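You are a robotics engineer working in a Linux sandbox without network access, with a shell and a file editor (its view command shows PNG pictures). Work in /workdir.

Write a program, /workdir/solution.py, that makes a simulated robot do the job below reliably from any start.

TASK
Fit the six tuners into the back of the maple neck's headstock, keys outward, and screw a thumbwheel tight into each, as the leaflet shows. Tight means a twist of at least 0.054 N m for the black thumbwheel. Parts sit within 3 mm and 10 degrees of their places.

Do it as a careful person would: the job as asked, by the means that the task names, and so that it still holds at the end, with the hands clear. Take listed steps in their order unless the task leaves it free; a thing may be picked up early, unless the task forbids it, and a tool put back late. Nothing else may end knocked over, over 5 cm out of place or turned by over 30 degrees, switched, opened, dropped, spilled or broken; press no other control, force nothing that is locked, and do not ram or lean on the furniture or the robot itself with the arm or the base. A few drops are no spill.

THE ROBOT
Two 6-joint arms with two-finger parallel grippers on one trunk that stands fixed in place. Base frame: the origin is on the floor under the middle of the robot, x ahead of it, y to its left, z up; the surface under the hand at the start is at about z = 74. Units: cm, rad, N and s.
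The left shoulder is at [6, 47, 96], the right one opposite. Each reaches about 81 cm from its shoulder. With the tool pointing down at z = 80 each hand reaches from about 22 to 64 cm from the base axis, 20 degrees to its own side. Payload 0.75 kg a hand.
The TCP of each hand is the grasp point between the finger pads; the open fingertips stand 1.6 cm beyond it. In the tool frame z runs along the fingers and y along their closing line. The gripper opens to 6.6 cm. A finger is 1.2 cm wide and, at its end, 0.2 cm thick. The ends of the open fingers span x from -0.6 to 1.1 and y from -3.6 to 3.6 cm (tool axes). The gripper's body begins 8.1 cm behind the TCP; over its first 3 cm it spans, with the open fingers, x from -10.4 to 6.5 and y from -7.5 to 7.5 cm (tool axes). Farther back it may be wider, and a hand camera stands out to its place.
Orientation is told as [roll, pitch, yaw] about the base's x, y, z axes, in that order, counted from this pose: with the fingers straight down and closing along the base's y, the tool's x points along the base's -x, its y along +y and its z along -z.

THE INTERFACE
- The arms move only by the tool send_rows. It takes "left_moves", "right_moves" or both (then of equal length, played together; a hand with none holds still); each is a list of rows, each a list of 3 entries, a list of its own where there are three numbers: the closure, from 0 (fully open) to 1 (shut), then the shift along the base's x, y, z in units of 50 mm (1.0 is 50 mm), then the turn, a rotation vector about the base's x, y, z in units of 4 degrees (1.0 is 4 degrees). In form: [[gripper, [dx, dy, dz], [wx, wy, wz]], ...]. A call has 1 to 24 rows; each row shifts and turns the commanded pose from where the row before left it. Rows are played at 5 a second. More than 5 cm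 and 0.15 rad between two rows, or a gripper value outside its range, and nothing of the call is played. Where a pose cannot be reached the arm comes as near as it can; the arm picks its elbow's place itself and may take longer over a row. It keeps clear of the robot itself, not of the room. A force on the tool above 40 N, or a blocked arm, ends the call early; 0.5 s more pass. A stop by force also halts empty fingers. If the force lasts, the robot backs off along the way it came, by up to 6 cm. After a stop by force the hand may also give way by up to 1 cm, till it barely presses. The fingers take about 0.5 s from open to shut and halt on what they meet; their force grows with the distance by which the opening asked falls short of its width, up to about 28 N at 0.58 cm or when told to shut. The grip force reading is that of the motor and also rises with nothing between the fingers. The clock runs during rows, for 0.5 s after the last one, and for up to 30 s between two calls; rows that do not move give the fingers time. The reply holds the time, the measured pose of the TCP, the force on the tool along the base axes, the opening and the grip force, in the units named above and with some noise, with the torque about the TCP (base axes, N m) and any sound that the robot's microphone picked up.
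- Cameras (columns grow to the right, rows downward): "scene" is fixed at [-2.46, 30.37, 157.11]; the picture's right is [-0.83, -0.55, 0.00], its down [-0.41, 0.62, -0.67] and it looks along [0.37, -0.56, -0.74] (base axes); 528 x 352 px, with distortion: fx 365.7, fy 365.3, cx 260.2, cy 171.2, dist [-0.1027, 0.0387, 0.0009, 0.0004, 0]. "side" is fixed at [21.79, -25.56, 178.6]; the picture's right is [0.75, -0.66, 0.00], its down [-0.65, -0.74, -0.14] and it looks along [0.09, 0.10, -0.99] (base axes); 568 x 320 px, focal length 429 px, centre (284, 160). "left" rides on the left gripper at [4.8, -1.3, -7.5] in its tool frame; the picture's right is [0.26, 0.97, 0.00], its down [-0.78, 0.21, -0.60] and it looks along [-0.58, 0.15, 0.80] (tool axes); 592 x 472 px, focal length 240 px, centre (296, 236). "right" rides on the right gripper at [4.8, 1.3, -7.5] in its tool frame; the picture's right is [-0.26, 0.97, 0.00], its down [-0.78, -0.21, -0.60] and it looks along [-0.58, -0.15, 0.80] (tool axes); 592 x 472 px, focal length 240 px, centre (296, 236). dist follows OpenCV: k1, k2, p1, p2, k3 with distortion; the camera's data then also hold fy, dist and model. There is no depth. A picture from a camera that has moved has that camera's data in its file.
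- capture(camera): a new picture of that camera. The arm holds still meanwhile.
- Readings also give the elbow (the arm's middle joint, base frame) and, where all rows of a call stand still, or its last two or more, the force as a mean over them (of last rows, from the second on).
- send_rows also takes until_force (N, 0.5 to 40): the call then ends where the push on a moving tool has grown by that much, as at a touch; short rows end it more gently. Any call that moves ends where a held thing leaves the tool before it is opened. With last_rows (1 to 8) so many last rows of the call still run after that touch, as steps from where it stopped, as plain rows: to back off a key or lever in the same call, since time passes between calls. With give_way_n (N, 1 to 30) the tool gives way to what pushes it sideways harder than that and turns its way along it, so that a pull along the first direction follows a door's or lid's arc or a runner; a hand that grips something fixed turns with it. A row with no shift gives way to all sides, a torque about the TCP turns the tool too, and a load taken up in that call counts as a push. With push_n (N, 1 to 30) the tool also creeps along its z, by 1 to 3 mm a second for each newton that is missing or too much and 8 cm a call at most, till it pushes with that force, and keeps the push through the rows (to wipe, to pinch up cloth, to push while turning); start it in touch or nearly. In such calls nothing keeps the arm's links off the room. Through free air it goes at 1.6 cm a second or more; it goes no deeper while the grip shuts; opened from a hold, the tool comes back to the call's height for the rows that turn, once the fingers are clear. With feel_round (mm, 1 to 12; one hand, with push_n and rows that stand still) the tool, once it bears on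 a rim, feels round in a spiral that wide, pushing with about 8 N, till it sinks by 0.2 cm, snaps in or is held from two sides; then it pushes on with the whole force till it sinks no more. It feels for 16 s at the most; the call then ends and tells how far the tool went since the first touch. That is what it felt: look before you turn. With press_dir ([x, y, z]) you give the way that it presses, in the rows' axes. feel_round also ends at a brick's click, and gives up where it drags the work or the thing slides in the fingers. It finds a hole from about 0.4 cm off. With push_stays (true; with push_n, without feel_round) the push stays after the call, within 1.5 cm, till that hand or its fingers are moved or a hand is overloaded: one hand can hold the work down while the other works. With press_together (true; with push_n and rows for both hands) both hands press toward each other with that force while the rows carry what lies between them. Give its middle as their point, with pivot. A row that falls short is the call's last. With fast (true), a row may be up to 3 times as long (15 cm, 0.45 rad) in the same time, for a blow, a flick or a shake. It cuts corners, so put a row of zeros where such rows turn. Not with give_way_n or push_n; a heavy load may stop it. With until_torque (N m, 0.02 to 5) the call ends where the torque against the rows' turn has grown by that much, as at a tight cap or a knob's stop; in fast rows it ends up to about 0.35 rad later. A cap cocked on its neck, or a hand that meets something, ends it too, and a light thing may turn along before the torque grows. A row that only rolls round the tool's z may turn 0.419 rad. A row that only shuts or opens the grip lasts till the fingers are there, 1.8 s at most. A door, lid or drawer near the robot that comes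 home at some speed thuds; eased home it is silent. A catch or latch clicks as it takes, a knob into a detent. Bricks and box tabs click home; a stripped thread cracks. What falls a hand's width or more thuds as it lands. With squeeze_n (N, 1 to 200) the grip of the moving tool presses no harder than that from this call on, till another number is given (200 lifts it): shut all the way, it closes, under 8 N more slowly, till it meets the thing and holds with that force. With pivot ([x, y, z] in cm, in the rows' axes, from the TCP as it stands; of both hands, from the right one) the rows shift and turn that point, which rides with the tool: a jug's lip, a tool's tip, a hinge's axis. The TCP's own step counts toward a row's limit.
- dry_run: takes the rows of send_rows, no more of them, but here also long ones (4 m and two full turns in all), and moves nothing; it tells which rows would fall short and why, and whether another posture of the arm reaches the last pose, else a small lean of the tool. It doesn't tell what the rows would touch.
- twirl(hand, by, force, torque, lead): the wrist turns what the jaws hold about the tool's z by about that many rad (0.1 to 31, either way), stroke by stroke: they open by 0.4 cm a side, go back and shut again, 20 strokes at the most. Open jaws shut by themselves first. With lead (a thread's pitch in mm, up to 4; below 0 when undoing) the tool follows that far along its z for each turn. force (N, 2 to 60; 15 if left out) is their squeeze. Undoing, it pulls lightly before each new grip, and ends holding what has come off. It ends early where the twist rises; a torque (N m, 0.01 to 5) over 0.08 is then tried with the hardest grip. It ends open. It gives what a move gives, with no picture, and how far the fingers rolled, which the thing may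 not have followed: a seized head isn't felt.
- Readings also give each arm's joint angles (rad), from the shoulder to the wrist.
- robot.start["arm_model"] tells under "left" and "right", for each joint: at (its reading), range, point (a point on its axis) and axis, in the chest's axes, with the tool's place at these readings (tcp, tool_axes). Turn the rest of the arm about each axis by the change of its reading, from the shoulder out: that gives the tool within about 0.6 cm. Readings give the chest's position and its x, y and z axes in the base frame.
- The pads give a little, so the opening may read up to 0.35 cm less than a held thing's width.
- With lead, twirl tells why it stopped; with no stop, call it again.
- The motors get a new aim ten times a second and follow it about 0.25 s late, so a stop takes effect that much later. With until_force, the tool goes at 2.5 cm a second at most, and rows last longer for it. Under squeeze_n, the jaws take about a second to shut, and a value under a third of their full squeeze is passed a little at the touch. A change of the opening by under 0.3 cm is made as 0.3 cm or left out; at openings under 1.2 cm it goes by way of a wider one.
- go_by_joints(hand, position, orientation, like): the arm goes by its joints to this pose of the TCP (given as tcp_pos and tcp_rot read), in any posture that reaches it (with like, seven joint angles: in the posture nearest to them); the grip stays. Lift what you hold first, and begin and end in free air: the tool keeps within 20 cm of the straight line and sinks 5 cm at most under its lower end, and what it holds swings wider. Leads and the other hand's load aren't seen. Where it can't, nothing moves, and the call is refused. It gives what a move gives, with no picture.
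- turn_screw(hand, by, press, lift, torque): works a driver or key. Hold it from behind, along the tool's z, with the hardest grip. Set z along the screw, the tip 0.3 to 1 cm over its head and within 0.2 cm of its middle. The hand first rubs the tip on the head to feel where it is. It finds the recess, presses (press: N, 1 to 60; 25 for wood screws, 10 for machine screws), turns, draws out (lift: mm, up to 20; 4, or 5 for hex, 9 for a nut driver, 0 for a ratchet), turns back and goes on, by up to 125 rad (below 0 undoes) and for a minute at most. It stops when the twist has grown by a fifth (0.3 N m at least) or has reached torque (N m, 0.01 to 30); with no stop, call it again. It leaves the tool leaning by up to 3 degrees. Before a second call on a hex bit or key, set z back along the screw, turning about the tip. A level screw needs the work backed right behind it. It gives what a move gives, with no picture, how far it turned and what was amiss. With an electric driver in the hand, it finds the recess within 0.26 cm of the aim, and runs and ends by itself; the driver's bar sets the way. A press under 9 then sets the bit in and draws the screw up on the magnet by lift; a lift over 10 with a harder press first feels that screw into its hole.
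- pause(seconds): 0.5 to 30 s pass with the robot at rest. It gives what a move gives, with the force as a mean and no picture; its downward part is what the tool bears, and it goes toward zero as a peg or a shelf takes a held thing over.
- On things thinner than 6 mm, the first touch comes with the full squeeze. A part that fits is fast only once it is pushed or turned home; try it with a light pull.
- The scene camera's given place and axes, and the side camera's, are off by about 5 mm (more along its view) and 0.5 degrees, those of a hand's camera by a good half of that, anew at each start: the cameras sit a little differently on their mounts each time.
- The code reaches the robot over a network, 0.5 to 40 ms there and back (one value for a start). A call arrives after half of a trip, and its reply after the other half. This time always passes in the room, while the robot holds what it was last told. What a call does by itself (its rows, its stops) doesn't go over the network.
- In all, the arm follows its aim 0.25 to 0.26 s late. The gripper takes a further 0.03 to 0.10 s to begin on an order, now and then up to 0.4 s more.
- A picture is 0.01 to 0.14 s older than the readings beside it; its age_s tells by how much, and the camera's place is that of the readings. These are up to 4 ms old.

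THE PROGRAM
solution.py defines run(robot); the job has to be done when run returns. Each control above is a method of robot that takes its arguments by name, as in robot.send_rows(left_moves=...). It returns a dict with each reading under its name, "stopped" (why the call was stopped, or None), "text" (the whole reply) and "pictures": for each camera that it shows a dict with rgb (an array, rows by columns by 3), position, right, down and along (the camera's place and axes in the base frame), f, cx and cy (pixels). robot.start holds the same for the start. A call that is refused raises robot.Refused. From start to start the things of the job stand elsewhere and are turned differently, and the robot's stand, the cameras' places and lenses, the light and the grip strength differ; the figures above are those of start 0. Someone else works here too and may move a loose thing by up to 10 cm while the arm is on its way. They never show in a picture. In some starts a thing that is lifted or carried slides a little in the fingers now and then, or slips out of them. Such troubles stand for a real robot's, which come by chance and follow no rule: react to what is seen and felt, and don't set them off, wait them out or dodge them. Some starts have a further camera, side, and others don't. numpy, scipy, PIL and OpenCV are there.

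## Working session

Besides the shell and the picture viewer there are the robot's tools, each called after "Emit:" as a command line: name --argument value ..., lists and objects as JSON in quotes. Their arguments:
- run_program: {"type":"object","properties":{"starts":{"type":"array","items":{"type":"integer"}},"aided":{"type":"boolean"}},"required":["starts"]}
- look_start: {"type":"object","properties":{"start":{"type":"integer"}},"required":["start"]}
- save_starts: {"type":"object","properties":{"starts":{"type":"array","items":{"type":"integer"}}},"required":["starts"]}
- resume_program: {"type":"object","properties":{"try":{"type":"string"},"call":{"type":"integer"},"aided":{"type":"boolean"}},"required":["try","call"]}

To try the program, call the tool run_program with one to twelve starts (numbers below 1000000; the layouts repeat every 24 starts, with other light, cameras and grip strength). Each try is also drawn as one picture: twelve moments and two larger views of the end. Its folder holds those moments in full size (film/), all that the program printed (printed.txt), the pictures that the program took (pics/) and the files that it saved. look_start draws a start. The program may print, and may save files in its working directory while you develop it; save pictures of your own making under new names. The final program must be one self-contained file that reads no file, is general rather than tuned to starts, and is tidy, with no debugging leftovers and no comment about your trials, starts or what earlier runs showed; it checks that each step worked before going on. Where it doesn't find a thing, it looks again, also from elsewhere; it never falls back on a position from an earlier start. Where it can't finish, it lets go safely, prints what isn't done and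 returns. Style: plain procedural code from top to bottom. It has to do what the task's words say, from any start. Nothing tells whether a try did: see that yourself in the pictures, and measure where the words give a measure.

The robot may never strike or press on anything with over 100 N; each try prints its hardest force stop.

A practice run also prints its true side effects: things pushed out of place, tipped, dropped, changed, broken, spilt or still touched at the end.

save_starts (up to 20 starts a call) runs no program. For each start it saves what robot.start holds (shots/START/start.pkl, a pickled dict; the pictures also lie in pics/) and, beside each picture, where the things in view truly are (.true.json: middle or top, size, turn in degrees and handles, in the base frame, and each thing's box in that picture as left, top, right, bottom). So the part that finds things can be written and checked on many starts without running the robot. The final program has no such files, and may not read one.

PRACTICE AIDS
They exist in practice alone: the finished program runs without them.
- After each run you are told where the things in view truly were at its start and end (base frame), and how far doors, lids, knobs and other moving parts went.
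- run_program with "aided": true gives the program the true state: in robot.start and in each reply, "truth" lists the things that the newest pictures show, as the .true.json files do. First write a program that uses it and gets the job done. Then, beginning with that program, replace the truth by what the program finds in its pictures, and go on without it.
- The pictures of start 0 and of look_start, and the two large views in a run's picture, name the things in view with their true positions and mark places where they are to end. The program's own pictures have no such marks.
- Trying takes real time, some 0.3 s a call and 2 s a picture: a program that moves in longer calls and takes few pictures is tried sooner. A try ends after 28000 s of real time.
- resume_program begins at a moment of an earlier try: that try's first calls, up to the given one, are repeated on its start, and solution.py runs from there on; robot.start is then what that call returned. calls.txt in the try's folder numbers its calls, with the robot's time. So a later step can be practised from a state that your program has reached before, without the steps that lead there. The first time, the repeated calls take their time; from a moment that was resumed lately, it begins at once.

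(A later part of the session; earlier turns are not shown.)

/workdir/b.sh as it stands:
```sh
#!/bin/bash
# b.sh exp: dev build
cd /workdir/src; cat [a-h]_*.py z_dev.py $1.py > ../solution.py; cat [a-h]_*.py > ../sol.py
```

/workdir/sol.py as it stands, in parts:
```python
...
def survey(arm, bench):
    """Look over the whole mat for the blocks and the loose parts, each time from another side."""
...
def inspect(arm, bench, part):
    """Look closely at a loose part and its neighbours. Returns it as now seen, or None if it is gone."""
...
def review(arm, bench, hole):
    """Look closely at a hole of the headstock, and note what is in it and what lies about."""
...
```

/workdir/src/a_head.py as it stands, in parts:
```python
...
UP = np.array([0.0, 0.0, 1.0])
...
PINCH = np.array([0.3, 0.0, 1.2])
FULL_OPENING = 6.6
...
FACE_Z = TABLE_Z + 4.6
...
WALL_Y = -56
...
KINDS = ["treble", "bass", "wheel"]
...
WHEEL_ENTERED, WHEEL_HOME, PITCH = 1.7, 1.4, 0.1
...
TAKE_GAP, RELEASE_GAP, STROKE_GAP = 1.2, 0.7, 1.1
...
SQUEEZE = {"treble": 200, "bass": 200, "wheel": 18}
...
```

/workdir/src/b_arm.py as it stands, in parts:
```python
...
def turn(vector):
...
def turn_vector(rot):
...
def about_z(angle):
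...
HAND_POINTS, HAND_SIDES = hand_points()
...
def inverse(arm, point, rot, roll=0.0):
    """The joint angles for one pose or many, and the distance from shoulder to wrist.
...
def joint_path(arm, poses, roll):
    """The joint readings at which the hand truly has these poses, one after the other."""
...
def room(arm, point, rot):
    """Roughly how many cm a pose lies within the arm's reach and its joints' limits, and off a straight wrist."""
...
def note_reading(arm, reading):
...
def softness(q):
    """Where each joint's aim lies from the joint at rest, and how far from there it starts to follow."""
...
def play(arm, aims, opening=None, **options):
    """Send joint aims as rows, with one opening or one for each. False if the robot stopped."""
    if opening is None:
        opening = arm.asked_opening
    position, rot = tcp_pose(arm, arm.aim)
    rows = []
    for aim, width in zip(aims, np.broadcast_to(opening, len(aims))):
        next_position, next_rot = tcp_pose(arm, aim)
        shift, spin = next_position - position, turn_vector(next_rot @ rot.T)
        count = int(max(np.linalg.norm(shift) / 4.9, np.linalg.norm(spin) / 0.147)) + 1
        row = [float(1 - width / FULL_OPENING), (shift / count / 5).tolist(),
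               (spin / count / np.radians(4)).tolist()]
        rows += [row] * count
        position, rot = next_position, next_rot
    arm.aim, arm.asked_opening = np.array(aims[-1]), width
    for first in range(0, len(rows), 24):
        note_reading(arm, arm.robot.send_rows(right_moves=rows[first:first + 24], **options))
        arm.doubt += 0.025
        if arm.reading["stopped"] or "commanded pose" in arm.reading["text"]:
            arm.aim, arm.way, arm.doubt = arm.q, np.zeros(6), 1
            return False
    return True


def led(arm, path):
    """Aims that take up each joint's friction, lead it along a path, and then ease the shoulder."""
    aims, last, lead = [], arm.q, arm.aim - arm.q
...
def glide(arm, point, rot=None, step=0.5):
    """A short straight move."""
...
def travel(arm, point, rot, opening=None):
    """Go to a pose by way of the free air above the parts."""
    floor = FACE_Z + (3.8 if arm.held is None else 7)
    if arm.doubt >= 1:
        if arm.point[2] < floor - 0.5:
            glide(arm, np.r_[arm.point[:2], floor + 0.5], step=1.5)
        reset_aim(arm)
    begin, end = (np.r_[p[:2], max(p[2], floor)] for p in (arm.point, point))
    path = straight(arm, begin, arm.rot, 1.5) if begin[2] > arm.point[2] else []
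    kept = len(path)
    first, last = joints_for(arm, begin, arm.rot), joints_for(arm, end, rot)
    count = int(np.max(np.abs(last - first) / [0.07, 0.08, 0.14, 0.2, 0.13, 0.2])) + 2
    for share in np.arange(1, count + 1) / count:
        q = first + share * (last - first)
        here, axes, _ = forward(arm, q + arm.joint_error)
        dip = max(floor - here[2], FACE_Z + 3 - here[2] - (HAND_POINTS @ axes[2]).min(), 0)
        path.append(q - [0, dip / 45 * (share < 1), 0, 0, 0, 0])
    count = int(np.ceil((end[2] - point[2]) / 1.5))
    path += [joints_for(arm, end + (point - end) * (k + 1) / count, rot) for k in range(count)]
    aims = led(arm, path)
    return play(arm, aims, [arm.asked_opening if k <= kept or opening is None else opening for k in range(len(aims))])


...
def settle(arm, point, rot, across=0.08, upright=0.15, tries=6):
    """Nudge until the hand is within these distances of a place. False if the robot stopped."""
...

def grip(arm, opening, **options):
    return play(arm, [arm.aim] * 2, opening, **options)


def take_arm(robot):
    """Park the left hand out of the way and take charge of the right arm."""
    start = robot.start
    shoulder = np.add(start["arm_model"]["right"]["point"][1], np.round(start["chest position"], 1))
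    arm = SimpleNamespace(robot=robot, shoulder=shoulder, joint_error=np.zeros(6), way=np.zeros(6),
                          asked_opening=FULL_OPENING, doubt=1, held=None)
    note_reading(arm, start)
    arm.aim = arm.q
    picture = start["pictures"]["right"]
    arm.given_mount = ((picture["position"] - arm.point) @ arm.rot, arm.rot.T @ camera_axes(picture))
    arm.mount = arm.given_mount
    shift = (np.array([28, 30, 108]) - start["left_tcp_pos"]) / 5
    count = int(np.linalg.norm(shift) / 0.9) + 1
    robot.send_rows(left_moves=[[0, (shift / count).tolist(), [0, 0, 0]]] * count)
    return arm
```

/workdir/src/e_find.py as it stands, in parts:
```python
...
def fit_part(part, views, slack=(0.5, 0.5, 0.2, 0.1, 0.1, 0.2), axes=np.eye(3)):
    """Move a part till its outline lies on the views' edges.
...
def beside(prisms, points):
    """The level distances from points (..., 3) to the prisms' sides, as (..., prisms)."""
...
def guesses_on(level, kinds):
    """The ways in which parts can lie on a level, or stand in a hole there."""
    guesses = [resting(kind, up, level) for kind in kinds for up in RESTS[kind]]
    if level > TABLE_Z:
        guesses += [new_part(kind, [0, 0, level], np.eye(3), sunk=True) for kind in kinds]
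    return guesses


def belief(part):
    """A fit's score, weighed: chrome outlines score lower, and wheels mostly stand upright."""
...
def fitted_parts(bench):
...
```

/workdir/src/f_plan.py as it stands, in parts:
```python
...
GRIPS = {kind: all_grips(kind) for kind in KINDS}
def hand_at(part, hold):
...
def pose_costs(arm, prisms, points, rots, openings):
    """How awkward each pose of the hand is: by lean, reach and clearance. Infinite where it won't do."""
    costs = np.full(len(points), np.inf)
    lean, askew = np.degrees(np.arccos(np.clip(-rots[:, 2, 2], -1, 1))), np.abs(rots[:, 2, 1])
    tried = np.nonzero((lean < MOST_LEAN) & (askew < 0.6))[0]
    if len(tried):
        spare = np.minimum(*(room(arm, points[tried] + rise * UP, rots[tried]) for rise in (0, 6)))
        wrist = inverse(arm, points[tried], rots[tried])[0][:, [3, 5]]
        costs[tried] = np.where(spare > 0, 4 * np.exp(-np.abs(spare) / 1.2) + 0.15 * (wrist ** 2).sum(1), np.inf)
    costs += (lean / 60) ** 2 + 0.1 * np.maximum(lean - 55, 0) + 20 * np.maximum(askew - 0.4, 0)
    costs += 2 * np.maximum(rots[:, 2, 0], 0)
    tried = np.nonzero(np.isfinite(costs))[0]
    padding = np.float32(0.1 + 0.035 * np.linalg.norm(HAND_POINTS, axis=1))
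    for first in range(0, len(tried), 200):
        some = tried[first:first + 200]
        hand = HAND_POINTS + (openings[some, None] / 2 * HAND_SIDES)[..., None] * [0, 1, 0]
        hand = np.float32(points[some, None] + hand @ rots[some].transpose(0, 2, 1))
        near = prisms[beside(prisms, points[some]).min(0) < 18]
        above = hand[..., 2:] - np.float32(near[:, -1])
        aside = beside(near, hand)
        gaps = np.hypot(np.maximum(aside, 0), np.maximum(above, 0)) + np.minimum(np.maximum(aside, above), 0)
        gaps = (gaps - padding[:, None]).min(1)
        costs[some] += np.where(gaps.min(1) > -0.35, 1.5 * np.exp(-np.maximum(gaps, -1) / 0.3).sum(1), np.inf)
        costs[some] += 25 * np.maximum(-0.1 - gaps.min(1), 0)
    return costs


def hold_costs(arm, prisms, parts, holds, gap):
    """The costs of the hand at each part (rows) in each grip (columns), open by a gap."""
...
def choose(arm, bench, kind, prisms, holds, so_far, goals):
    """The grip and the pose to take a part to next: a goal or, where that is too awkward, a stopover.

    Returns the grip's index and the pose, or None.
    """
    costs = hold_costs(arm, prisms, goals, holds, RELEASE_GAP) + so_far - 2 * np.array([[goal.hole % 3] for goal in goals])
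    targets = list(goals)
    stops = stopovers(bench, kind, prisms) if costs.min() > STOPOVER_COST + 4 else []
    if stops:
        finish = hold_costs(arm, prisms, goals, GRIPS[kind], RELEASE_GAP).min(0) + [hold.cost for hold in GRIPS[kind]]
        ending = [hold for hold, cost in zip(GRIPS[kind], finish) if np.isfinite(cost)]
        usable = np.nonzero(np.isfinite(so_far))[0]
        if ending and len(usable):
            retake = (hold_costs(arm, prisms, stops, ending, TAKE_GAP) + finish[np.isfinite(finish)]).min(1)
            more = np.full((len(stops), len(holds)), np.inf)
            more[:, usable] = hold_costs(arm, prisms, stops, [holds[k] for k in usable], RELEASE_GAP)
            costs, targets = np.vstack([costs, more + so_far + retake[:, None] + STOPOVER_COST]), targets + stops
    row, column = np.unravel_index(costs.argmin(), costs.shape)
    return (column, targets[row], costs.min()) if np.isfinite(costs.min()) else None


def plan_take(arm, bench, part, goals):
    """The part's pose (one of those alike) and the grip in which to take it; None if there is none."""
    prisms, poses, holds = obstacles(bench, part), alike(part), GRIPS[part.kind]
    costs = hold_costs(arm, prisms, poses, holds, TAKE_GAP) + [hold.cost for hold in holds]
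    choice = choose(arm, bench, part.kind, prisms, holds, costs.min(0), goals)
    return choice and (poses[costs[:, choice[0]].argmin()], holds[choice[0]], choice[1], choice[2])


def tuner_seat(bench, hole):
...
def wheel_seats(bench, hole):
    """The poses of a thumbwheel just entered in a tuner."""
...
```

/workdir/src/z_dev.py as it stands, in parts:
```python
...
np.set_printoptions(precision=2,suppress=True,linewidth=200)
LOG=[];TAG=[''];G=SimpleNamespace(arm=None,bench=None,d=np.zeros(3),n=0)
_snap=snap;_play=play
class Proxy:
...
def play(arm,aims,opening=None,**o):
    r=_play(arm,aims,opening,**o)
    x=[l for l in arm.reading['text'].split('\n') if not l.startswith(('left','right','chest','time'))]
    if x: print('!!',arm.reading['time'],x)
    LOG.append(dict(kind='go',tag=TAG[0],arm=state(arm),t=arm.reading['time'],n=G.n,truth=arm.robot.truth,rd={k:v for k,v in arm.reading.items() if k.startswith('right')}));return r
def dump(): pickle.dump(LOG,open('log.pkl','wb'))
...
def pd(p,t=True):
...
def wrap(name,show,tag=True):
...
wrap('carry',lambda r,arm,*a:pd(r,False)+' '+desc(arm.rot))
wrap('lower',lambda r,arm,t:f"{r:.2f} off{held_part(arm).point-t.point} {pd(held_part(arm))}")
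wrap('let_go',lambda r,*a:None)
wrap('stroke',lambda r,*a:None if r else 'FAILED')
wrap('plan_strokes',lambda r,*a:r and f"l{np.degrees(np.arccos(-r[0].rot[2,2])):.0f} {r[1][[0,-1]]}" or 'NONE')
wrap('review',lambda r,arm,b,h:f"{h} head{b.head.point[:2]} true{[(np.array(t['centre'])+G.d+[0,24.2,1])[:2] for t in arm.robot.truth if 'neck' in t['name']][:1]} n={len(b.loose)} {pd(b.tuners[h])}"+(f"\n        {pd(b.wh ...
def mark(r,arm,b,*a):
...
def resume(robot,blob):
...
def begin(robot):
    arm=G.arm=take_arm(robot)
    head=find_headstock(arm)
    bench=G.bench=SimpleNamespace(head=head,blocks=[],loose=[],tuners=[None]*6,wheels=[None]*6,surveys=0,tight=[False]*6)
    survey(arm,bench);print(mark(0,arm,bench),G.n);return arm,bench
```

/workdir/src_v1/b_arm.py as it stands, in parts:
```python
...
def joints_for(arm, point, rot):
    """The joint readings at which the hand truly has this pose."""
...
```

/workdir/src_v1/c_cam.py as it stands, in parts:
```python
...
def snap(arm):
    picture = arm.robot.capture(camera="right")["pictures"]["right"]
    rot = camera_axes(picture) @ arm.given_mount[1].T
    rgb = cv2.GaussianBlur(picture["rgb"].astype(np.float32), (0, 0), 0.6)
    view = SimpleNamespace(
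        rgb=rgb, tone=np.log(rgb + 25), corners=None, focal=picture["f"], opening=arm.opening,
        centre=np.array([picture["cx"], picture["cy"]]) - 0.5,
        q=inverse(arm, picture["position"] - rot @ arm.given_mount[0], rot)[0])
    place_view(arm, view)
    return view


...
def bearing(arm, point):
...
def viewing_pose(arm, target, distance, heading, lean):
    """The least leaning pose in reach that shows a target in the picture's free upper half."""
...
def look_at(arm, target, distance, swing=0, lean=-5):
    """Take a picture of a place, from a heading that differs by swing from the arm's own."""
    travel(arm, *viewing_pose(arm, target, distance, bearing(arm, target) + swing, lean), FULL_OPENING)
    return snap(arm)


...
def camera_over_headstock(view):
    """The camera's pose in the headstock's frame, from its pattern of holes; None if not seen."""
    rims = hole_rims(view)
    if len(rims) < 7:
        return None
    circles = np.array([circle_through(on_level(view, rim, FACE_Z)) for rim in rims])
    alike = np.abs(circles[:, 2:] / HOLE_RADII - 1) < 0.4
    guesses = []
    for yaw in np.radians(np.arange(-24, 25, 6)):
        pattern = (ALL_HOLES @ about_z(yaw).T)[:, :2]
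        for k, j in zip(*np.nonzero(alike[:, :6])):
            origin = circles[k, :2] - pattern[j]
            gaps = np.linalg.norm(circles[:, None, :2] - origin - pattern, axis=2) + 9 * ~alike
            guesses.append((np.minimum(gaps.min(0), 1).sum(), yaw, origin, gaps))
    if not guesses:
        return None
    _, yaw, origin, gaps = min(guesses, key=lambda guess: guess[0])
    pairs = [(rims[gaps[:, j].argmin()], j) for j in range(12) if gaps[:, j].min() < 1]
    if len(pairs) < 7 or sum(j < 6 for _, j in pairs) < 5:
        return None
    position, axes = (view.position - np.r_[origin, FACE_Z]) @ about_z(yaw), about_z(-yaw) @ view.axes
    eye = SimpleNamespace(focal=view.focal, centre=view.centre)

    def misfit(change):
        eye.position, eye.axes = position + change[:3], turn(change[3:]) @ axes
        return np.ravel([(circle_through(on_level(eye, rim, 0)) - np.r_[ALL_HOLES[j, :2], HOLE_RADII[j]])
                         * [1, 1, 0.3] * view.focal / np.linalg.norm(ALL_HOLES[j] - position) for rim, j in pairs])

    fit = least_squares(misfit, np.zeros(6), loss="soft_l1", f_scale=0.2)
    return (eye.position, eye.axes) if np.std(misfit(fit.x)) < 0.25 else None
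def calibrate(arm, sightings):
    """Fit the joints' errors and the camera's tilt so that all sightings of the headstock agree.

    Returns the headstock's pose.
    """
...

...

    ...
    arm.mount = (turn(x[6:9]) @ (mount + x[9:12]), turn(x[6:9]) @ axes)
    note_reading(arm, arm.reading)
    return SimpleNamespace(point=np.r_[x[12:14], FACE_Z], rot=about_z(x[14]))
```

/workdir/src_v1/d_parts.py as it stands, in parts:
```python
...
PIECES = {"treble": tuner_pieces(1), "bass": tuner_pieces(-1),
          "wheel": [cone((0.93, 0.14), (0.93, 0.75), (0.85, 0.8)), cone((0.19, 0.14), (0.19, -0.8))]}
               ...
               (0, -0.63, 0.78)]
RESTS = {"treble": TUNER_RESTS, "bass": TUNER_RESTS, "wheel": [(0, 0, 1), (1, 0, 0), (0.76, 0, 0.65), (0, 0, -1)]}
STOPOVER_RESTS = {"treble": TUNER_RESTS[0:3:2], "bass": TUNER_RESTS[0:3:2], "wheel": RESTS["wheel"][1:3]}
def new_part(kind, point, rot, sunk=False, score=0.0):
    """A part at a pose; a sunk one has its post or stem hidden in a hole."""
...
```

```bash
cd /workdir; python3 - <<'EOF'
import re
def sub(f,a,b,n=1):
    s=open('src/'+f).read(); assert s.count(a)>=1,(f,a); open('src/'+f,'w').write(s.replace(a,b) if n==0 else s.replace(a,b,n))
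sub('b_arm.py','''    first, last = joints_for(arm, begin, arm.rot), joints_for(arm, end, rot)
''','''    descent = joint_path(arm, [(p, rot) for p in np.linspace(point, end, int(np.ceil((end - point)[2] / 1.5)) + 1)], 0)
    first, last = path[-1] if path else arm.q, descent[-1]
''')
sub('b_arm.py','''    count = int(np.ceil((end[2] - point[2]) / 1.5))
    path += [joints_for(arm, end + (point - end) * (k + 1) / count, rot) for k in range(count)]
    aims = led(arm, path)
''','''    aims = led(arm, path + descent[-2::-1])
''')
sub('b_arm.py','''    arm.aim, arm.asked_opening = np.array(aims[-1]), width
    for first''','''    arm.asked_opening = width
    for first''')
sub('b_arm.py','''            return False
    return True


def led''','''            return False
    arm.aim = inverse(arm, position + rot @ PINCH, rot, arm.q[3])[0]
    return True


def led''')
sub('b_arm.py','''def grip(arm, opening''','''def move_to(arm, point, rot, across=0.08, upright=0.15):
    """Glide to a pose and settle there. False if something is in the way."""
    return (glide(arm, point, rot) and np.linalg.norm(point - arm.point) < 0.6
            and settle(arm, point, rot, across, upright) and np.linalg.norm(point - arm.point) < 0.2 + upright)


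def rise(arm, height):
    return glide(arm, arm.point + height * UP, step=0.7)


def relax(arm):
    """Stop pressing, so that the hand stays where it is when it opens."""
    arm.way = np.zeros(6)
    return play(arm, [arm.q + softness(arm.q)[0]] * 2)


def grip(arm, opening''')
sub('b_arm.py','doubt=1, held=None)','doubt=1, held=None, wall=-np.inf)')
sub('c_cam.py','rot)[0])\n    place_view','rot, arm.q[3])[0])\n    place_view')
sub('c_cam.py','''    travel(arm, *viewing_pose(arm, target, distance, bearing(arm, target) + swing, lean), FULL_OPENING)
''','''    for less in range(0, 90, 10):
        point, rot = viewing_pose(arm, target, distance, bearing(arm, target) + swing - less, lean)
        if point[1] + (HAND_POINTS @ rot[1]).min() > arm.wall + 2:
            break
    travel(arm, point, rot, FULL_OPENING)
''')
sub('c_cam.py','''< 0.25 else None
def calibrate''','''< 0.25 else None


def calibrate''')
sub('c_cam.py','''    note_reading(arm, arm.reading)
    return Simple''','''    arm.wall = x[13] + WALL_Y
    note_reading(arm, arm.reading)
    return Simple''')
sub('f_plan.py','''spare = np.minimum(*(room(arm, points[tried] + rise * UP, rots[tried]) for rise in (0, 6)))''','''spare = np.min([room(arm, points[tried] + height * UP, rots[tried]) for height in (0, 2, 4)], axis=0)''')
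sub('f_plan.py','''    costs = hold_costs(arm, prisms, poses, holds, TAKE_GAP) + [hold.cost for hold in holds]
    choice = choose(arm, bench, part.kind, prisms, holds, costs.min(0), goals)
''','''    costs = hold_costs(arm, prisms, poses, holds, TAKE_GAP) + [hold.cost for hold in holds]
    costs += bench.luck.uniform(0, 2 * np.clip(bench.setbacks - 2, 0, 4), costs.shape)
    choice = choose(arm, bench, part.kind, prisms, holds, costs.min(0), goals)
''')
sub('f_plan.py','''    costs = hold_costs(arm, prisms, goals, holds, RELEASE_GAP) + so_far - 2 * np.array([[goal.hole % 3] for goal in goals])
''','''    costs = hold_costs(arm, prisms, goals, holds, RELEASE_GAP) + so_far
    costs += [[20 * (beside(prisms[prisms[:, -1] > FACE_Z + 0.4], goal.point).min() < 1.2 and kind != "wheel")
               - 2 * (goal.hole % 3)] for goal in goals]
''')
sub('e_find.py','''        guesses += [new_part(kind, [0, 0, level], np.eye(3), sunk=True) for kind in kinds]
''','''        guesses += [new_part(kind, [0, 0, level], np.eye(3), sunk=True) for kind in kinds]
        guesses += [new_part(kind, [0, 0, level + height], turn([tilt * (1 if kind == "bass" else -1), 0, 0]), True)
                    for kind in kinds if kind != "wheel" for height, tilt in TUNER_HUNG]
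''')
sub('d_parts.py','''RESTS = {"treble"''','''# Height and tilt of a tuner that hangs in a hole on its pin or its bushing.
TUNER_HUNG = [(0.55, 0.3), (0.9, 0)]
RESTS = {"treble"''')
EOF
cat > src/h_work.py <<'EOF'


# ---------------------------------------------------------------- handling parts

def held_part(arm):
    rot = arm.rot @ arm.held.rot.T
    return new_part(arm.held.kind, arm.point - rot @ arm.held.point, rot)


def check_hold(arm):
    """Look how the part really sits between the fingers. False if it isn't there."""
    view = snap(arm)
    if abs(arm.opening - arm.held.width) > 0.35:
        return False
    part, fits = held_part(arm), []
    for x, z, pivot in [(0, 0, 0)] + [(x, z, pivot) for x in (-0.4, 0, 0.4) for z in (0, 0.4) for pivot in (-0.3, 0, 0.3)]:
        swing = turn(pivot * arm.rot[:, 1])
        guess = new_part(part.kind, arm.point + arm.rot @ [x, 0, z] + swing @ (part.point - arm.point), swing @ part.rot)
        fits.append(fit_part(guess, [view], (0.25, 0.08, 0.25, 0.05, 0.15, 0.08), arm.rot))
        fits[-1].score -= 0.05 * np.linalg.norm([x, z, pivot])
        if fits[0].score > 0.75:
            break
    best = max(fits, key=lambda fit: fit.score)
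    if best.score > 0.4:
        arm.held.point, arm.held.rot = (view.point - best.point) @ best.rot, best.rot.T @ view.rot
    return True


def still_there(part, view):
    return fit_part(part, [view], (0.1, 0.1, 0.1, 0.05, 0.05, 0.05)).score > 0.3


def take(arm, bench, part, pose, hold):
    """Pick up a part, standing in a pose, with a grip. False if that didn't work."""
    point, rot = hand_at(pose, hold)
    if not travel(arm, point + 3 * UP, rot, hold.width + TAKE_GAP) or not still_there(pose, snap(arm)):
        return False
    if not (move_to(arm, point + 1.2 * UP, rot, 0.1, 0.4) and move_to(arm, point, rot)):
        rise(arm, 2)
        return False
    grip(arm, 0, squeeze_n=SQUEEZE[part.kind])
    if abs(arm.opening - hold.width) > 0.3:
        grip(arm, hold.width + TAKE_GAP)
        rise(arm, 2)
        return False
    slip = (arm.point - point) @ rot * [1, 0, 1]
    arm.held = SimpleNamespace(kind=part.kind, point=hold.point + hold.rot @ slip, rot=hold.rot, width=hold.width)
    bench.loose = [other for other in bench.loose if other is not part]
    rise(arm, 3.3 if part.sunk and part.kind != "wheel" else 1.5)
    return True


def let_go(arm):
    relax(arm)
    grip(arm, arm.held.width + RELEASE_GAP)
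    arm.held = None
    rise(arm, 2)


def heights_over(target):
    """The heights at which a part pauses on its way down: a tuner's post enters first, then its bushing."""
    return (3.3, 2.95, 1.25) if target.sunk and target.kind != "wheel" else (1.4, 0.85)


def free_place(arm, bench):
    """The held part as it is, on a free patch of the mat."""
    part = held_part(arm)
    lowest = min((np.vstack(PIECES[part.kind]) @ part.rot[2]).min(),
                 arm.point[2] - part.point[2] + (HAND_POINTS @ arm.rot[2]).min() - 0.2)
    places = [new_part(part.kind, spot - lowest * UP, about_z(yaw) @ part.rot)
              for spot in free_spots(bench, obstacles(bench)) for yaw in np.radians(np.arange(0, 360, 30))]
    return max(places, key=lambda place: min(room(arm, *hand_at(place, arm.held)), 3))


def carry(arm, bench, goals, target):
    """Bring the held part over a target, or over another if it has shifted too much in the fingers.

    Returns the pose that it is over, or None if the part is lost.
    """
    prisms = obstacles(bench)

    def cost():
        return min(hold_costs(arm, prisms, [target], [arm.held], RELEASE_GAP)[0, 0], 99)

    bearable = min(cost(), 30) + 5
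    for _ in range(4):
        if not check_hold(arm):
            return None
        if cost() > bearable:
            choice = choose(arm, bench, arm.held.kind, prisms, [arm.held], np.zeros(1), goals)
            target = choice[1] if choice else free_place(arm, bench)
            bearable = cost() + 5
        point, rot = hand_at(target, arm.held)
        point = point + heights_over(target)[0] * UP
        if np.linalg.norm(point - arm.point) < 1 and np.linalg.norm(turn_vector(rot @ arm.rot.T)) < 0.15:
            break
        travel(arm, point, rot)
    return target


def feel_for_hole(arm):
    play(arm, [arm.aim] * 10, push_n=4, feel_round=3, press_dir=[0, 0, -1])
    arm.aim, arm.way, arm.doubt = arm.q, np.zeros(6), 1


def insert(arm, seat):
    """Lower the held part into its seat, feeling for the hole where it sticks. False if it won't go in."""
    point, rot = hand_at(seat, arm.held)
    heights = heights_over(seat)
    if not move_to(arm, point + heights[1] * UP, rot, 0.06, 0.2):
        return False
    if all(move_to(arm, point + height * UP, rot, 0.06, 0.25) for height in heights[2:]):
        glide(arm, point - 0.5 * UP, rot)
    for twist in (0, 0, 0.07, -0.07, 0):
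        height = arm.point[2] - point[2]
        if height < 0.2 or abs(arm.opening - arm.held.width) > 0.35:
            break
        if twist and height < 0.6:
            glide(arm, *hand_at(new_part(seat.kind, seat.point - 0.4 * UP, about_z(twist) @ seat.rot), arm.held))
        else:
            feel_for_hole(arm)
    return -0.35 < arm.point[2] - point[2] < 0.2


def lay_down(arm, bench, place):
    point, rot = hand_at(place, arm.held)
    if move_to(arm, point + 0.6 * UP, rot, 0.3, 0.3):
        glide(arm, point - 0.2 * UP, rot, 0.3)
    part = held_part(arm)
    part.score = 1
    bench.loose.append(part)
    let_go(arm)


def pick_part(arm, bench, kind, goals):
    """The loose part of a kind to take next: one on the headstock, a tuner that lies, or else the easiest."""
    options = []
    for part in bench.loose:
        plan = part.kind == kind and plan_take(arm, bench, part, goals)
        if plan:
            later = (part.point[2] < FACE_Z - 0.3) + (kind != "wheel" and part.sunk)
            options.append((plan[3] + 10 * later + 100 * max(0.72 - belief(part), 0), part))
    return min(options, key=lambda option: option[0])[1] if options else None


def bring(arm, bench, kind, goals):
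    """Take a loose part of a kind toward one of the goals, and see what has come of it."""
    known = pick_part(arm, bench, kind, goals)
    part = known and inspect(arm, bench, known)
    if part is None:
        if known is None or belief(known) > 0.75:
            survey(arm, bench)
        return
    plan = part.kind == kind and plan_take(arm, bench, part, goals)
    if not plan or not take(arm, bench, part, *plan[:2]):
        return
    target = plan[2]
    for tries_left in (2, 1, 0):
        target = carry(arm, bench, goals, target)
        if target is None:
            arm.held = None
            return survey(arm, bench)
        if not target.sunk:
            return lay_down(arm, bench, target)
        if insert(arm, target):
            let_go(arm)
            return review(arm, bench, target.hole)
        rise(arm, max(target.point[2] + heights_over(target)[0] - held_part(arm).point[2], 0.5))
        if tries_left == 1:
            failed, target = target, free_place(arm, bench)


# ---------------------------------------------------------------- screwing

def turning_pose(middle, hold, heading):
    return hand_at(new_part("wheel", middle, about_z(np.radians(heading + 180))), hold)


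def plan_strokes(arm, bench, hole):
    """The grip that gives the longest stroke for the least lean, and the headings that the stroke runs through."""
    middle = tuner_seat(bench, hole).point + WHEEL_HOME * UP
    headings = bearing(arm, middle) + np.arange(90, -91, -5)
    poses = [new_part("wheel", middle, about_z(np.radians(heading + 180))) for heading in headings]
    holds = [hold for hold in GRIPS["wheel"] if hold.rot[0, 0] > 0.3 and hold.width > 1]
    costs = hold_costs(arm, obstacles(bench, bench.tuners[hole], bench.wheels[hole]), poses, holds, STROKE_GAP)
    options = []
    for hold, column in zip(holds, costs.T):
        for first in range(len(headings)):
            for last in range(first + 2, min(first + 27, len(headings))):
                worth = (last - first) / (2 + column[first:last + 1].max()) / (1.3 - hold.rot[0, 2])
                options.append((worth, hold, headings[first:last + 1]))
    worth, hold, headings = max(options, key=lambda option: option[0])
    return (hold, headings) if worth > 0 else None


def stroke(arm, middle, hold, headings):
    """Turn a thumbwheel clockwise once through the headings, pressing a little, and swing back over it.

    Returns by how many turns the fingers went round with it, 0 if they didn't get hold of it.
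    """
    point, rot = turning_pose(middle, hold, headings[0])
    if arm.doubt >= 1 or np.linalg.norm(point - arm.point) > 3:
        travel(arm, point + 1.2 * UP, rot, hold.width + STROKE_GAP)
    turned = 0
    if settle(arm, point + 1.2 * UP, rot, 0.2, 0.5) and move_to(arm, point, rot, 0.1, 0.2):
        grip(arm, 0, squeeze_n=SQUEEZE["wheel"])
        if abs(arm.opening - hold.width) < 0.15:
            before = arm.rot
            poses = [turning_pose(middle - 0.8 * UP, hold, heading) for heading in headings[1:]]
            if play(arm, led(arm, joint_path(arm, poses, arm.q[3]))) and abs(arm.opening - hold.width) < 0.15:
                turned = -turn_vector(arm.rot @ before.T)[2] / (2 * np.pi)
        grip(arm, hold.width + STROKE_GAP)
    if turned:
        back = [(0.6, headings[-1])] + [(1.2, heading) for heading in np.r_[headings[:0:-2], headings[0]]]
        poses = [turning_pose(middle + lift * UP, hold, heading) for lift, heading in back]
        play(arm, led(arm, joint_path(arm, poses, arm.q[3])))
    else:
        rise(arm, 2)
    return turned


def turns_left(bench, hole):
    return np.clip((bench.wheels[hole].point[2] - FACE_Z - WHEEL_HOME) / PITCH, 0, 3)


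def tighten(arm, bench, hole):
    """Screw a thumbwheel down. From near its stop, go on well past that, so that the fingers slip on it."""
    plan = plan_strokes(arm, bench, hole)
    left = turns_left(bench, hole)
    middle = np.r_[bench.tuners[hole].point[:2], FACE_Z + WHEEL_HOME + 0.1]
    near = left < 1.5
    left += 0.7 * near
    while plan and left > 0:
        turned = stroke(arm, middle, *plan)
        if turned < 0.01:
            break
        left -= turned
    review(arm, bench, hole)
    bench.tight[hole] = near and left <= 0 and bench.wheels[hole] is not None and turns_left(bench, hole) < 1


# ---------------------------------------------------------------- the job

def progress(bench):
    return len(fitted_parts(bench)) + sum(bench.tight)


def next_step(arm, bench):
    """Do what comes next in the leaflet's order."""
    before = progress(bench)
    empty = [hole for hole in range(6) if bench.tuners[hole] is None]
    if empty:
        kind = KINDS[empty[0] // 3]
        bring(arm, bench, kind, [tuner_seat(bench, hole) for hole in empty if KINDS[hole // 3] == kind])
    else:
        hole = next(hole for hole in (2, 1, 0, 5, 4, 3) if not bench.tight[hole])
        if bench.wheels[hole] is None:
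            bring(arm, bench, "wheel", wheel_seats(bench, hole))
        else:
            tighten(arm, bench, hole)
    bench.setbacks = 0 if progress(bench) > before else bench.setbacks + 1


def new_bench(head):
    return SimpleNamespace(head=head, blocks=[], loose=[], tuners=[None] * 6, wheels=[None] * 6, tight=[False] * 6,
                           surveys=0, setbacks=0, luck=np.random.default_rng(0))
EOF
./b.sh x3; (time timeout 560 python3 t51.py "range(0,12)" s > o1.txt 2>&1) & (timeout 560 python3 t51.py "range(12,24)" s > o2.txt 2>&1); wait; cat o1.txt o2.txt
```

```text
0 9s t1.85/3>2 t2.24/3>1 t_1.85/12>S(h118l11,h71l11) t_1.85/6>0 b2.24/1>5 b2.24/2>4 b_1.85/13>S(h70l14,h-37l14) b_1.85/6>3 w_1.8/-1>2[(45, 80)] w_1.8/0>1[(40, 85)] w_1.8/2>0[(30, 95)] w_1.8/-1>5[(40, 100)] w_1.8/0>4[(30, 110)] w_1.8/2>3[(15, 120)]
1 3s t1.85/3>2 t2.24/3>1 t2.24/4>0 b2.24/1>5 b2.24/2>4 b2.24/4>3 w_1.8/-1>2[(45, 80)] w_1.8/1>1[(40, 85)] w_1.8/2>0[(30, 95)] w_1.8/-1>5[(40, 100)] w_1.8/0>4[(30, 110)] w_1.8/2>3[(15, 120)]
2 5s t2.38/8>0 t2.38/13>1(h35l45,h25l45) NONE treble [array([37.4, -0.2, 75.4])]
3 3s t1.85/3>2 t2.24/3>1 t2.24/4>0 b2.24/1>5 b2.24/2>4 b2.24/4>3 w_1.8/-1>2[(45, 80)] w_1.8/1>1[(40, 85)] w_1.8/2>0[(30, 95)] w_1.8/-1>5[(40, 100)] w_1.8/1>4[(30, 110)] w_1.8/2>3[(15, 120)]
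4 3s t2.24/3>1 t2.24/4>2 t2.24/4>0 b2.24/1>5 b2.24/2>4 b2.24/4>3 w_1.8/-1>2[(45, 80)] w_1.8/0>1[(40, 85)] w_1.8/2>0[(30, 95)] w_1.8/-1>5[(40, 100)] w_1.8/1>4[(30, 110)] w1.8/3>3[(15, 120)]
5 5s t1.85/3>2 t2.24/3>1 t_1.85/12>S(h78l14,h82l14) t_1.85/6>0 b2.24/1>5 b2.24/2>4 b2.24/4>3 w_1.8/-1>2[(45, 80)] w_1.8/0>1[(40, 85)] w_1.8/2>0[(30, 95)] w_1.8/-1>5[(40, 100)] w_1.8/1>4[(30, 110)] w_1.8/2>3[(15, 120)]
6 7s t1.85/2>2 t2.24/3>1 t2.24/4>0 b2.24/1>5 b2.24/2>4 b_1.85/12>S(h98l11,h112l11) b_1.85/6>3 w_1.8/-1>2[(45, 80)] w_1.8/1>1[(40, 85)] w_1.8/2>0[(30, 95)] w_1.8/-1>5[(40, 100)] w_1.8/1>4[(30, 110)] w_1.8/2>3[(15, 120)]
7 3s t2.38/8>0 t2.38/14>1(h30l50,h25l50) NONE treble [array([51.4, -6.4, 77.2])]
8 10s t2.24/-0>2 t2.24/2>1 t2.24/3>0 b2.24/-1>5 b2.24/1>4 b_0.68/11>S(h-7l1,h141l1) b_1.85/6>3 w_1.8/-2>2[(30, 120)] w_1.8/-0>1[(15, 125)] w_1.8/1>0[(10, 130)] w_1.8/-2>5[(10, 130)] w_1.8/-0>4[(0, 130)] w_1.8/1>3[(0, 130)]
9 3s t1.85/3>2 t2.24/3>1 t2.24/4>0 b2.24/1>5 b2.24/2>4 b2.24/4>3 w_1.8/-1>2[(45, 80)] w_1.8/1>1[(40, 85)] w_1.8/2>0[(30, 95)] w_1.8/-1>5[(40, 100)] w_1.8/0>4[(30, 110)] w_1.8/2>3[(15, 120)]
10 11s t1.85/2>2 t2.24/3>1 t_0.68/12>S(h145l1,h-171l1) t_1.85/6>0 b2.24/1>5 b2.24/2>4 b_1.85/13>S(h99l11,h112l11) b_1.85/7>3 w_1.8/-1>2[(45, 80)] w_1.8/0>1[(40, 85)] w_1.8/2>0[(30, 95)] w_1.8/-1>5[(40, 100)] w_1.8/1>4[(30, 110)] w_1.8/2>3[(15, 120)]
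11 6s t1.85/2>2 t2.24/3>1 t2.24/4>0 b2.24/1>5 b2.24/2>4 b_0.5/13>S(h69l23,h-83l23) b_1.85/6>3 w_1.8/-1>2[(45, 80)] w_1.8/1>1[(40, 85)] w_1.8/2>0[(30, 95)] w_1.8/-1>5[(40, 100)] w_1.8/0>4[(30, 110)] w_1.8/2>3[(15, 120)]
12 12s t1.85/2>2 t2.24/3>1 t_1.85/18>0(h88l55,h98l35F) b2.24/1>5 b_1.85/12>S(h92l18,h82l18) b_1.85/4>4 b_0.92/14>S(h121l23,h51l0) b_1.85/6>3 w_1.8/-1>2[(45, 80)] w_1.8/0>1[(40, 85)] w_1.8/2>0[(30, 95)] w_1.8/-1>5[(40, 100)] w_1.8/0>4[(30, 110)] w_1.8/2>3[(15, 120)]
13 3s t1.85/3>2 t2.24/3>1 t2.24/4>0 b2.24/1>5 b2.24/2>4 b2.24/4>3 w_1.8/-1>2[(45, 80)] w_1.8/0>1[(40, 85)] w_1.8/2>0[(30, 95)] w_1.8/-1>5[(40, 100)] w_1.8/0>4[(30, 110)] w_1.8/2>3[(15, 120)]
14 1s t1.85/3>2 t_1.85/5>1 NONE treble [array([43.7,  1.2, 75.4])]
15 9s t2.24/3>1 t2.24/4>2 t_1.85/13>S(h43l14,h117l14) t_1.85/7>0 b2.24/1>5 b2.24/2>4 b2.24/4>3 w_1.8/-1>2[(45, 80)] w_1.8/1>1[(40, 85)] w_1.8/2>0[(30, 95)] w_1.8/-1>5[(40, 100)] w_1.8/1>4[(30, 110)] w_0.66/11>S(h155l0,h-150l0) w_1.8/5>3[(15, 120)]
16 3s t2.24/3>1 t2.24/3>2 t2.24/4>0 b2.24/1>5 b2.24/2>4 b2.24/3>3 w_1.8/-1>2[(45, 80)] w_1.8/1>1[(40, 85)] w_1.8/2>0[(30, 95)] w_1.8/-1>5[(40, 100)] w_1.8/1>4[(30, 110)] w_1.8/2>3[(15, 120)]
17 6s t1.85/2>2 t2.24/3>1 t2.24/4>0 b2.24/1>5 b2.24/2>4 b_0.68/12>S(h99l9,h-9l9) b_1.85/6>3 w_1.8/-1>2[(45, 80)] w_1.8/0>1[(40, 85)] w_1.8/2>0[(30, 95)] w_1.8/-1>5[(40, 100)] w_1.8/0>4[(30, 110)] w_1.8/2>3[(15, 120)]
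18 10s t1.85/2>2 t2.24/3>1 t_1.85/7>0 b2.24/1>5 b2.24/2>4 b_0.68/12>S(h62l19,h-39l19) b_1.85/6>3 w_1.8/-1>2[(45, 80)] w_1.8/0>1[(40, 85)] w_1.8/2>0[(30, 95)] w_1.8/-1>5[(40, 100)] w_1.8/0>4[(30, 110)] w_1.8/2>3[(15, 120)]
19 3s t2.24/0>2 t2.24/2>1 t2.24/4>0 b2.24/-0>5 b2.24/2>4 b2.24/3>3 w_1.8/-2>2[(40, 100)] w_1.8/0>1[(30, 100)] w_1.8/2>0[(20, 110)] w_1.8/-2>5[(25, 105)] w_1.8/0>4[(15, 120)] w_1.8/2>3[(0, 130)]
20 9s t1.85/3>2 t2.24/3>1 t_0.5/13>S(h64l12,h114l12) t_1.85/6>0 b2.24/1>5 b2.24/2>4 b_0.68/14>S(h99l29,h-9l29) b_1.85/7>3 w_1.8/-1>2[(45, 80)] w_1.8/1>1[(40, 85)] w_1.8/2>0[(30, 95)] w_1.8/-1>5[(40, 100)] w_1.8/1>4[(30, 110)] w_1.8/2>3[(15, 120)]
21 14s t1.85/3>2 t2.24/3>1 t_0.68/12>S(h68l19,h84l19) t_1.85/6>0 b2.24/1>5 b2.24/2>4 b_0.68/11>S(h138l9,h-39l9) b_1.85/6>3 w_1.8/-1>2[(45, 80)] w_1.8/0>1[(40, 85)] w_1.8/2>0[(30, 95)] w_1.8/-1>5[(40, 100)] w_1.8/1>4[(30, 110)] w1.8/4>3[(15, 120)]
22 3s t1.85/3>2 t2.24/3>1 t2.24/5>0 b2.24/1>5 b2.24/2>4 b2.24/4>3 w_1.8/-1>2[(45, 80)] w_1.8/0>1[(40, 85)] w_1.8/2>0[(30, 95)] w_1.8/-1>5[(40, 100)] w_1.8/1>4[(30, 110)] w_1.8/2>3[(15, 120)]
23 7s t1.85/2>2 t2.24/3>1 t2.24/4>0 b2.24/1>5 b2.24/2>4 b_0.5/13>S(h88l12,h-24l12) b_1.85/6>3 w_1.8/-1>2[(45, 80)] w_1.8/1>1[(40, 85)] w_1.8/2>0[(30, 95)] w_1.8/-1>5[(40, 100)] w_1.8/1>4[(30, 110)] w_1.8/2>3[(15, 120)]
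real	1m8.744s
user	1m6.981s
sys	0m0.427s
```

```bash
cd /workdir; python3 - <<'EOF'
def sub(f,a,b,n=1):
    s=open('src/'+f).read(); assert s.count(a)>=1,(f,a); open('src/'+f,'w').write(s.replace(a,b) if n==0 else s.replace(a,b,n))
sub('h_work.py','''    for tries_left in (2, 1, 0):
        target = carry''','''    for _ in range(2):
        target = carry''')
sub('h_work.py','''        if tries_left == 1:
            failed, target = target, free_place(arm, bench)
''','''    lay_down(arm, bench, free_place(arm, bench))
    review(arm, bench, target.hole)
''')
sub('h_work.py','''    point, rot = hand_at(place, arm.held)
    if move_to''','''    point, rot = hand_at(place, arm.held)
    if np.linalg.norm(point - arm.point) > 3:
        travel(arm, point + 1.4 * UP, rot)
    if move_to''')
sub('z_dev.py',"wrap('lower',lambda r,arm,t:f\"{r:.2f} off","wrap('feel_for_hole',lambda r,arm:f\"{pd(held_part(arm))}\")\nwrap('move_to',lambda r,arm,p,*a:None if r else f'FAILED off{arm.point-p}',False)\nwrap('lay_down',lambda r,arm,b,p:pd(b.loose[-1]))\nwrap('insert',lambda r,arm,t:f\"{r} off")
sub('z_dev.py',"wrap('stroke',lambda r,*a:None if r else 'FAILED')","wrap('stroke',lambda r,*a:None if r else 'FAILED')\nwrap('tighten',lambda r,*a:None)")
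sub('z_dev.py',"SimpleNamespace(head=head,blocks=[],loose=[],tuners=[None]*6,wheels=[None]*6,surveys=0,tight=[False]*6)","new_bench(head)")
sub('z_dev.py',"LOG=[];TAG","_print=print;OUT=open('out.txt','w')\ndef print(*a,**k): _print(*a,file=OUT,flush=True)\nLOG=[];TAG")
sub('z_dev.py',"    if x: print('!!',arm.reading['time'],x)","    if x and 'push_n' not in o: print('!!',G.n,TAG[0],arm.reading['time'],x)")
EOF
cat > src/x3.py <<'EOF'
def run(robot):
    robot=Proxy(robot)
    try:
        arm,bench=resume(robot,BLOB) if 'BLOB' in globals() else begin(robot)
        for _ in range(globals().get('STEPS',50)):
            if all(bench.tight) or bench.setbacks>6: break
            next_step(arm,bench)
        _print('END',mark(0,arm,bench),arm.reading['time'])
    finally: dump()
EOF
./b.sh x3; python3 -c "import solution"; rm -f out.txt; du -sh runs; df -h . | tail -1
```

```text
1.6G	runs
/dev/vda        252G  3.0G   79G   4% /
```

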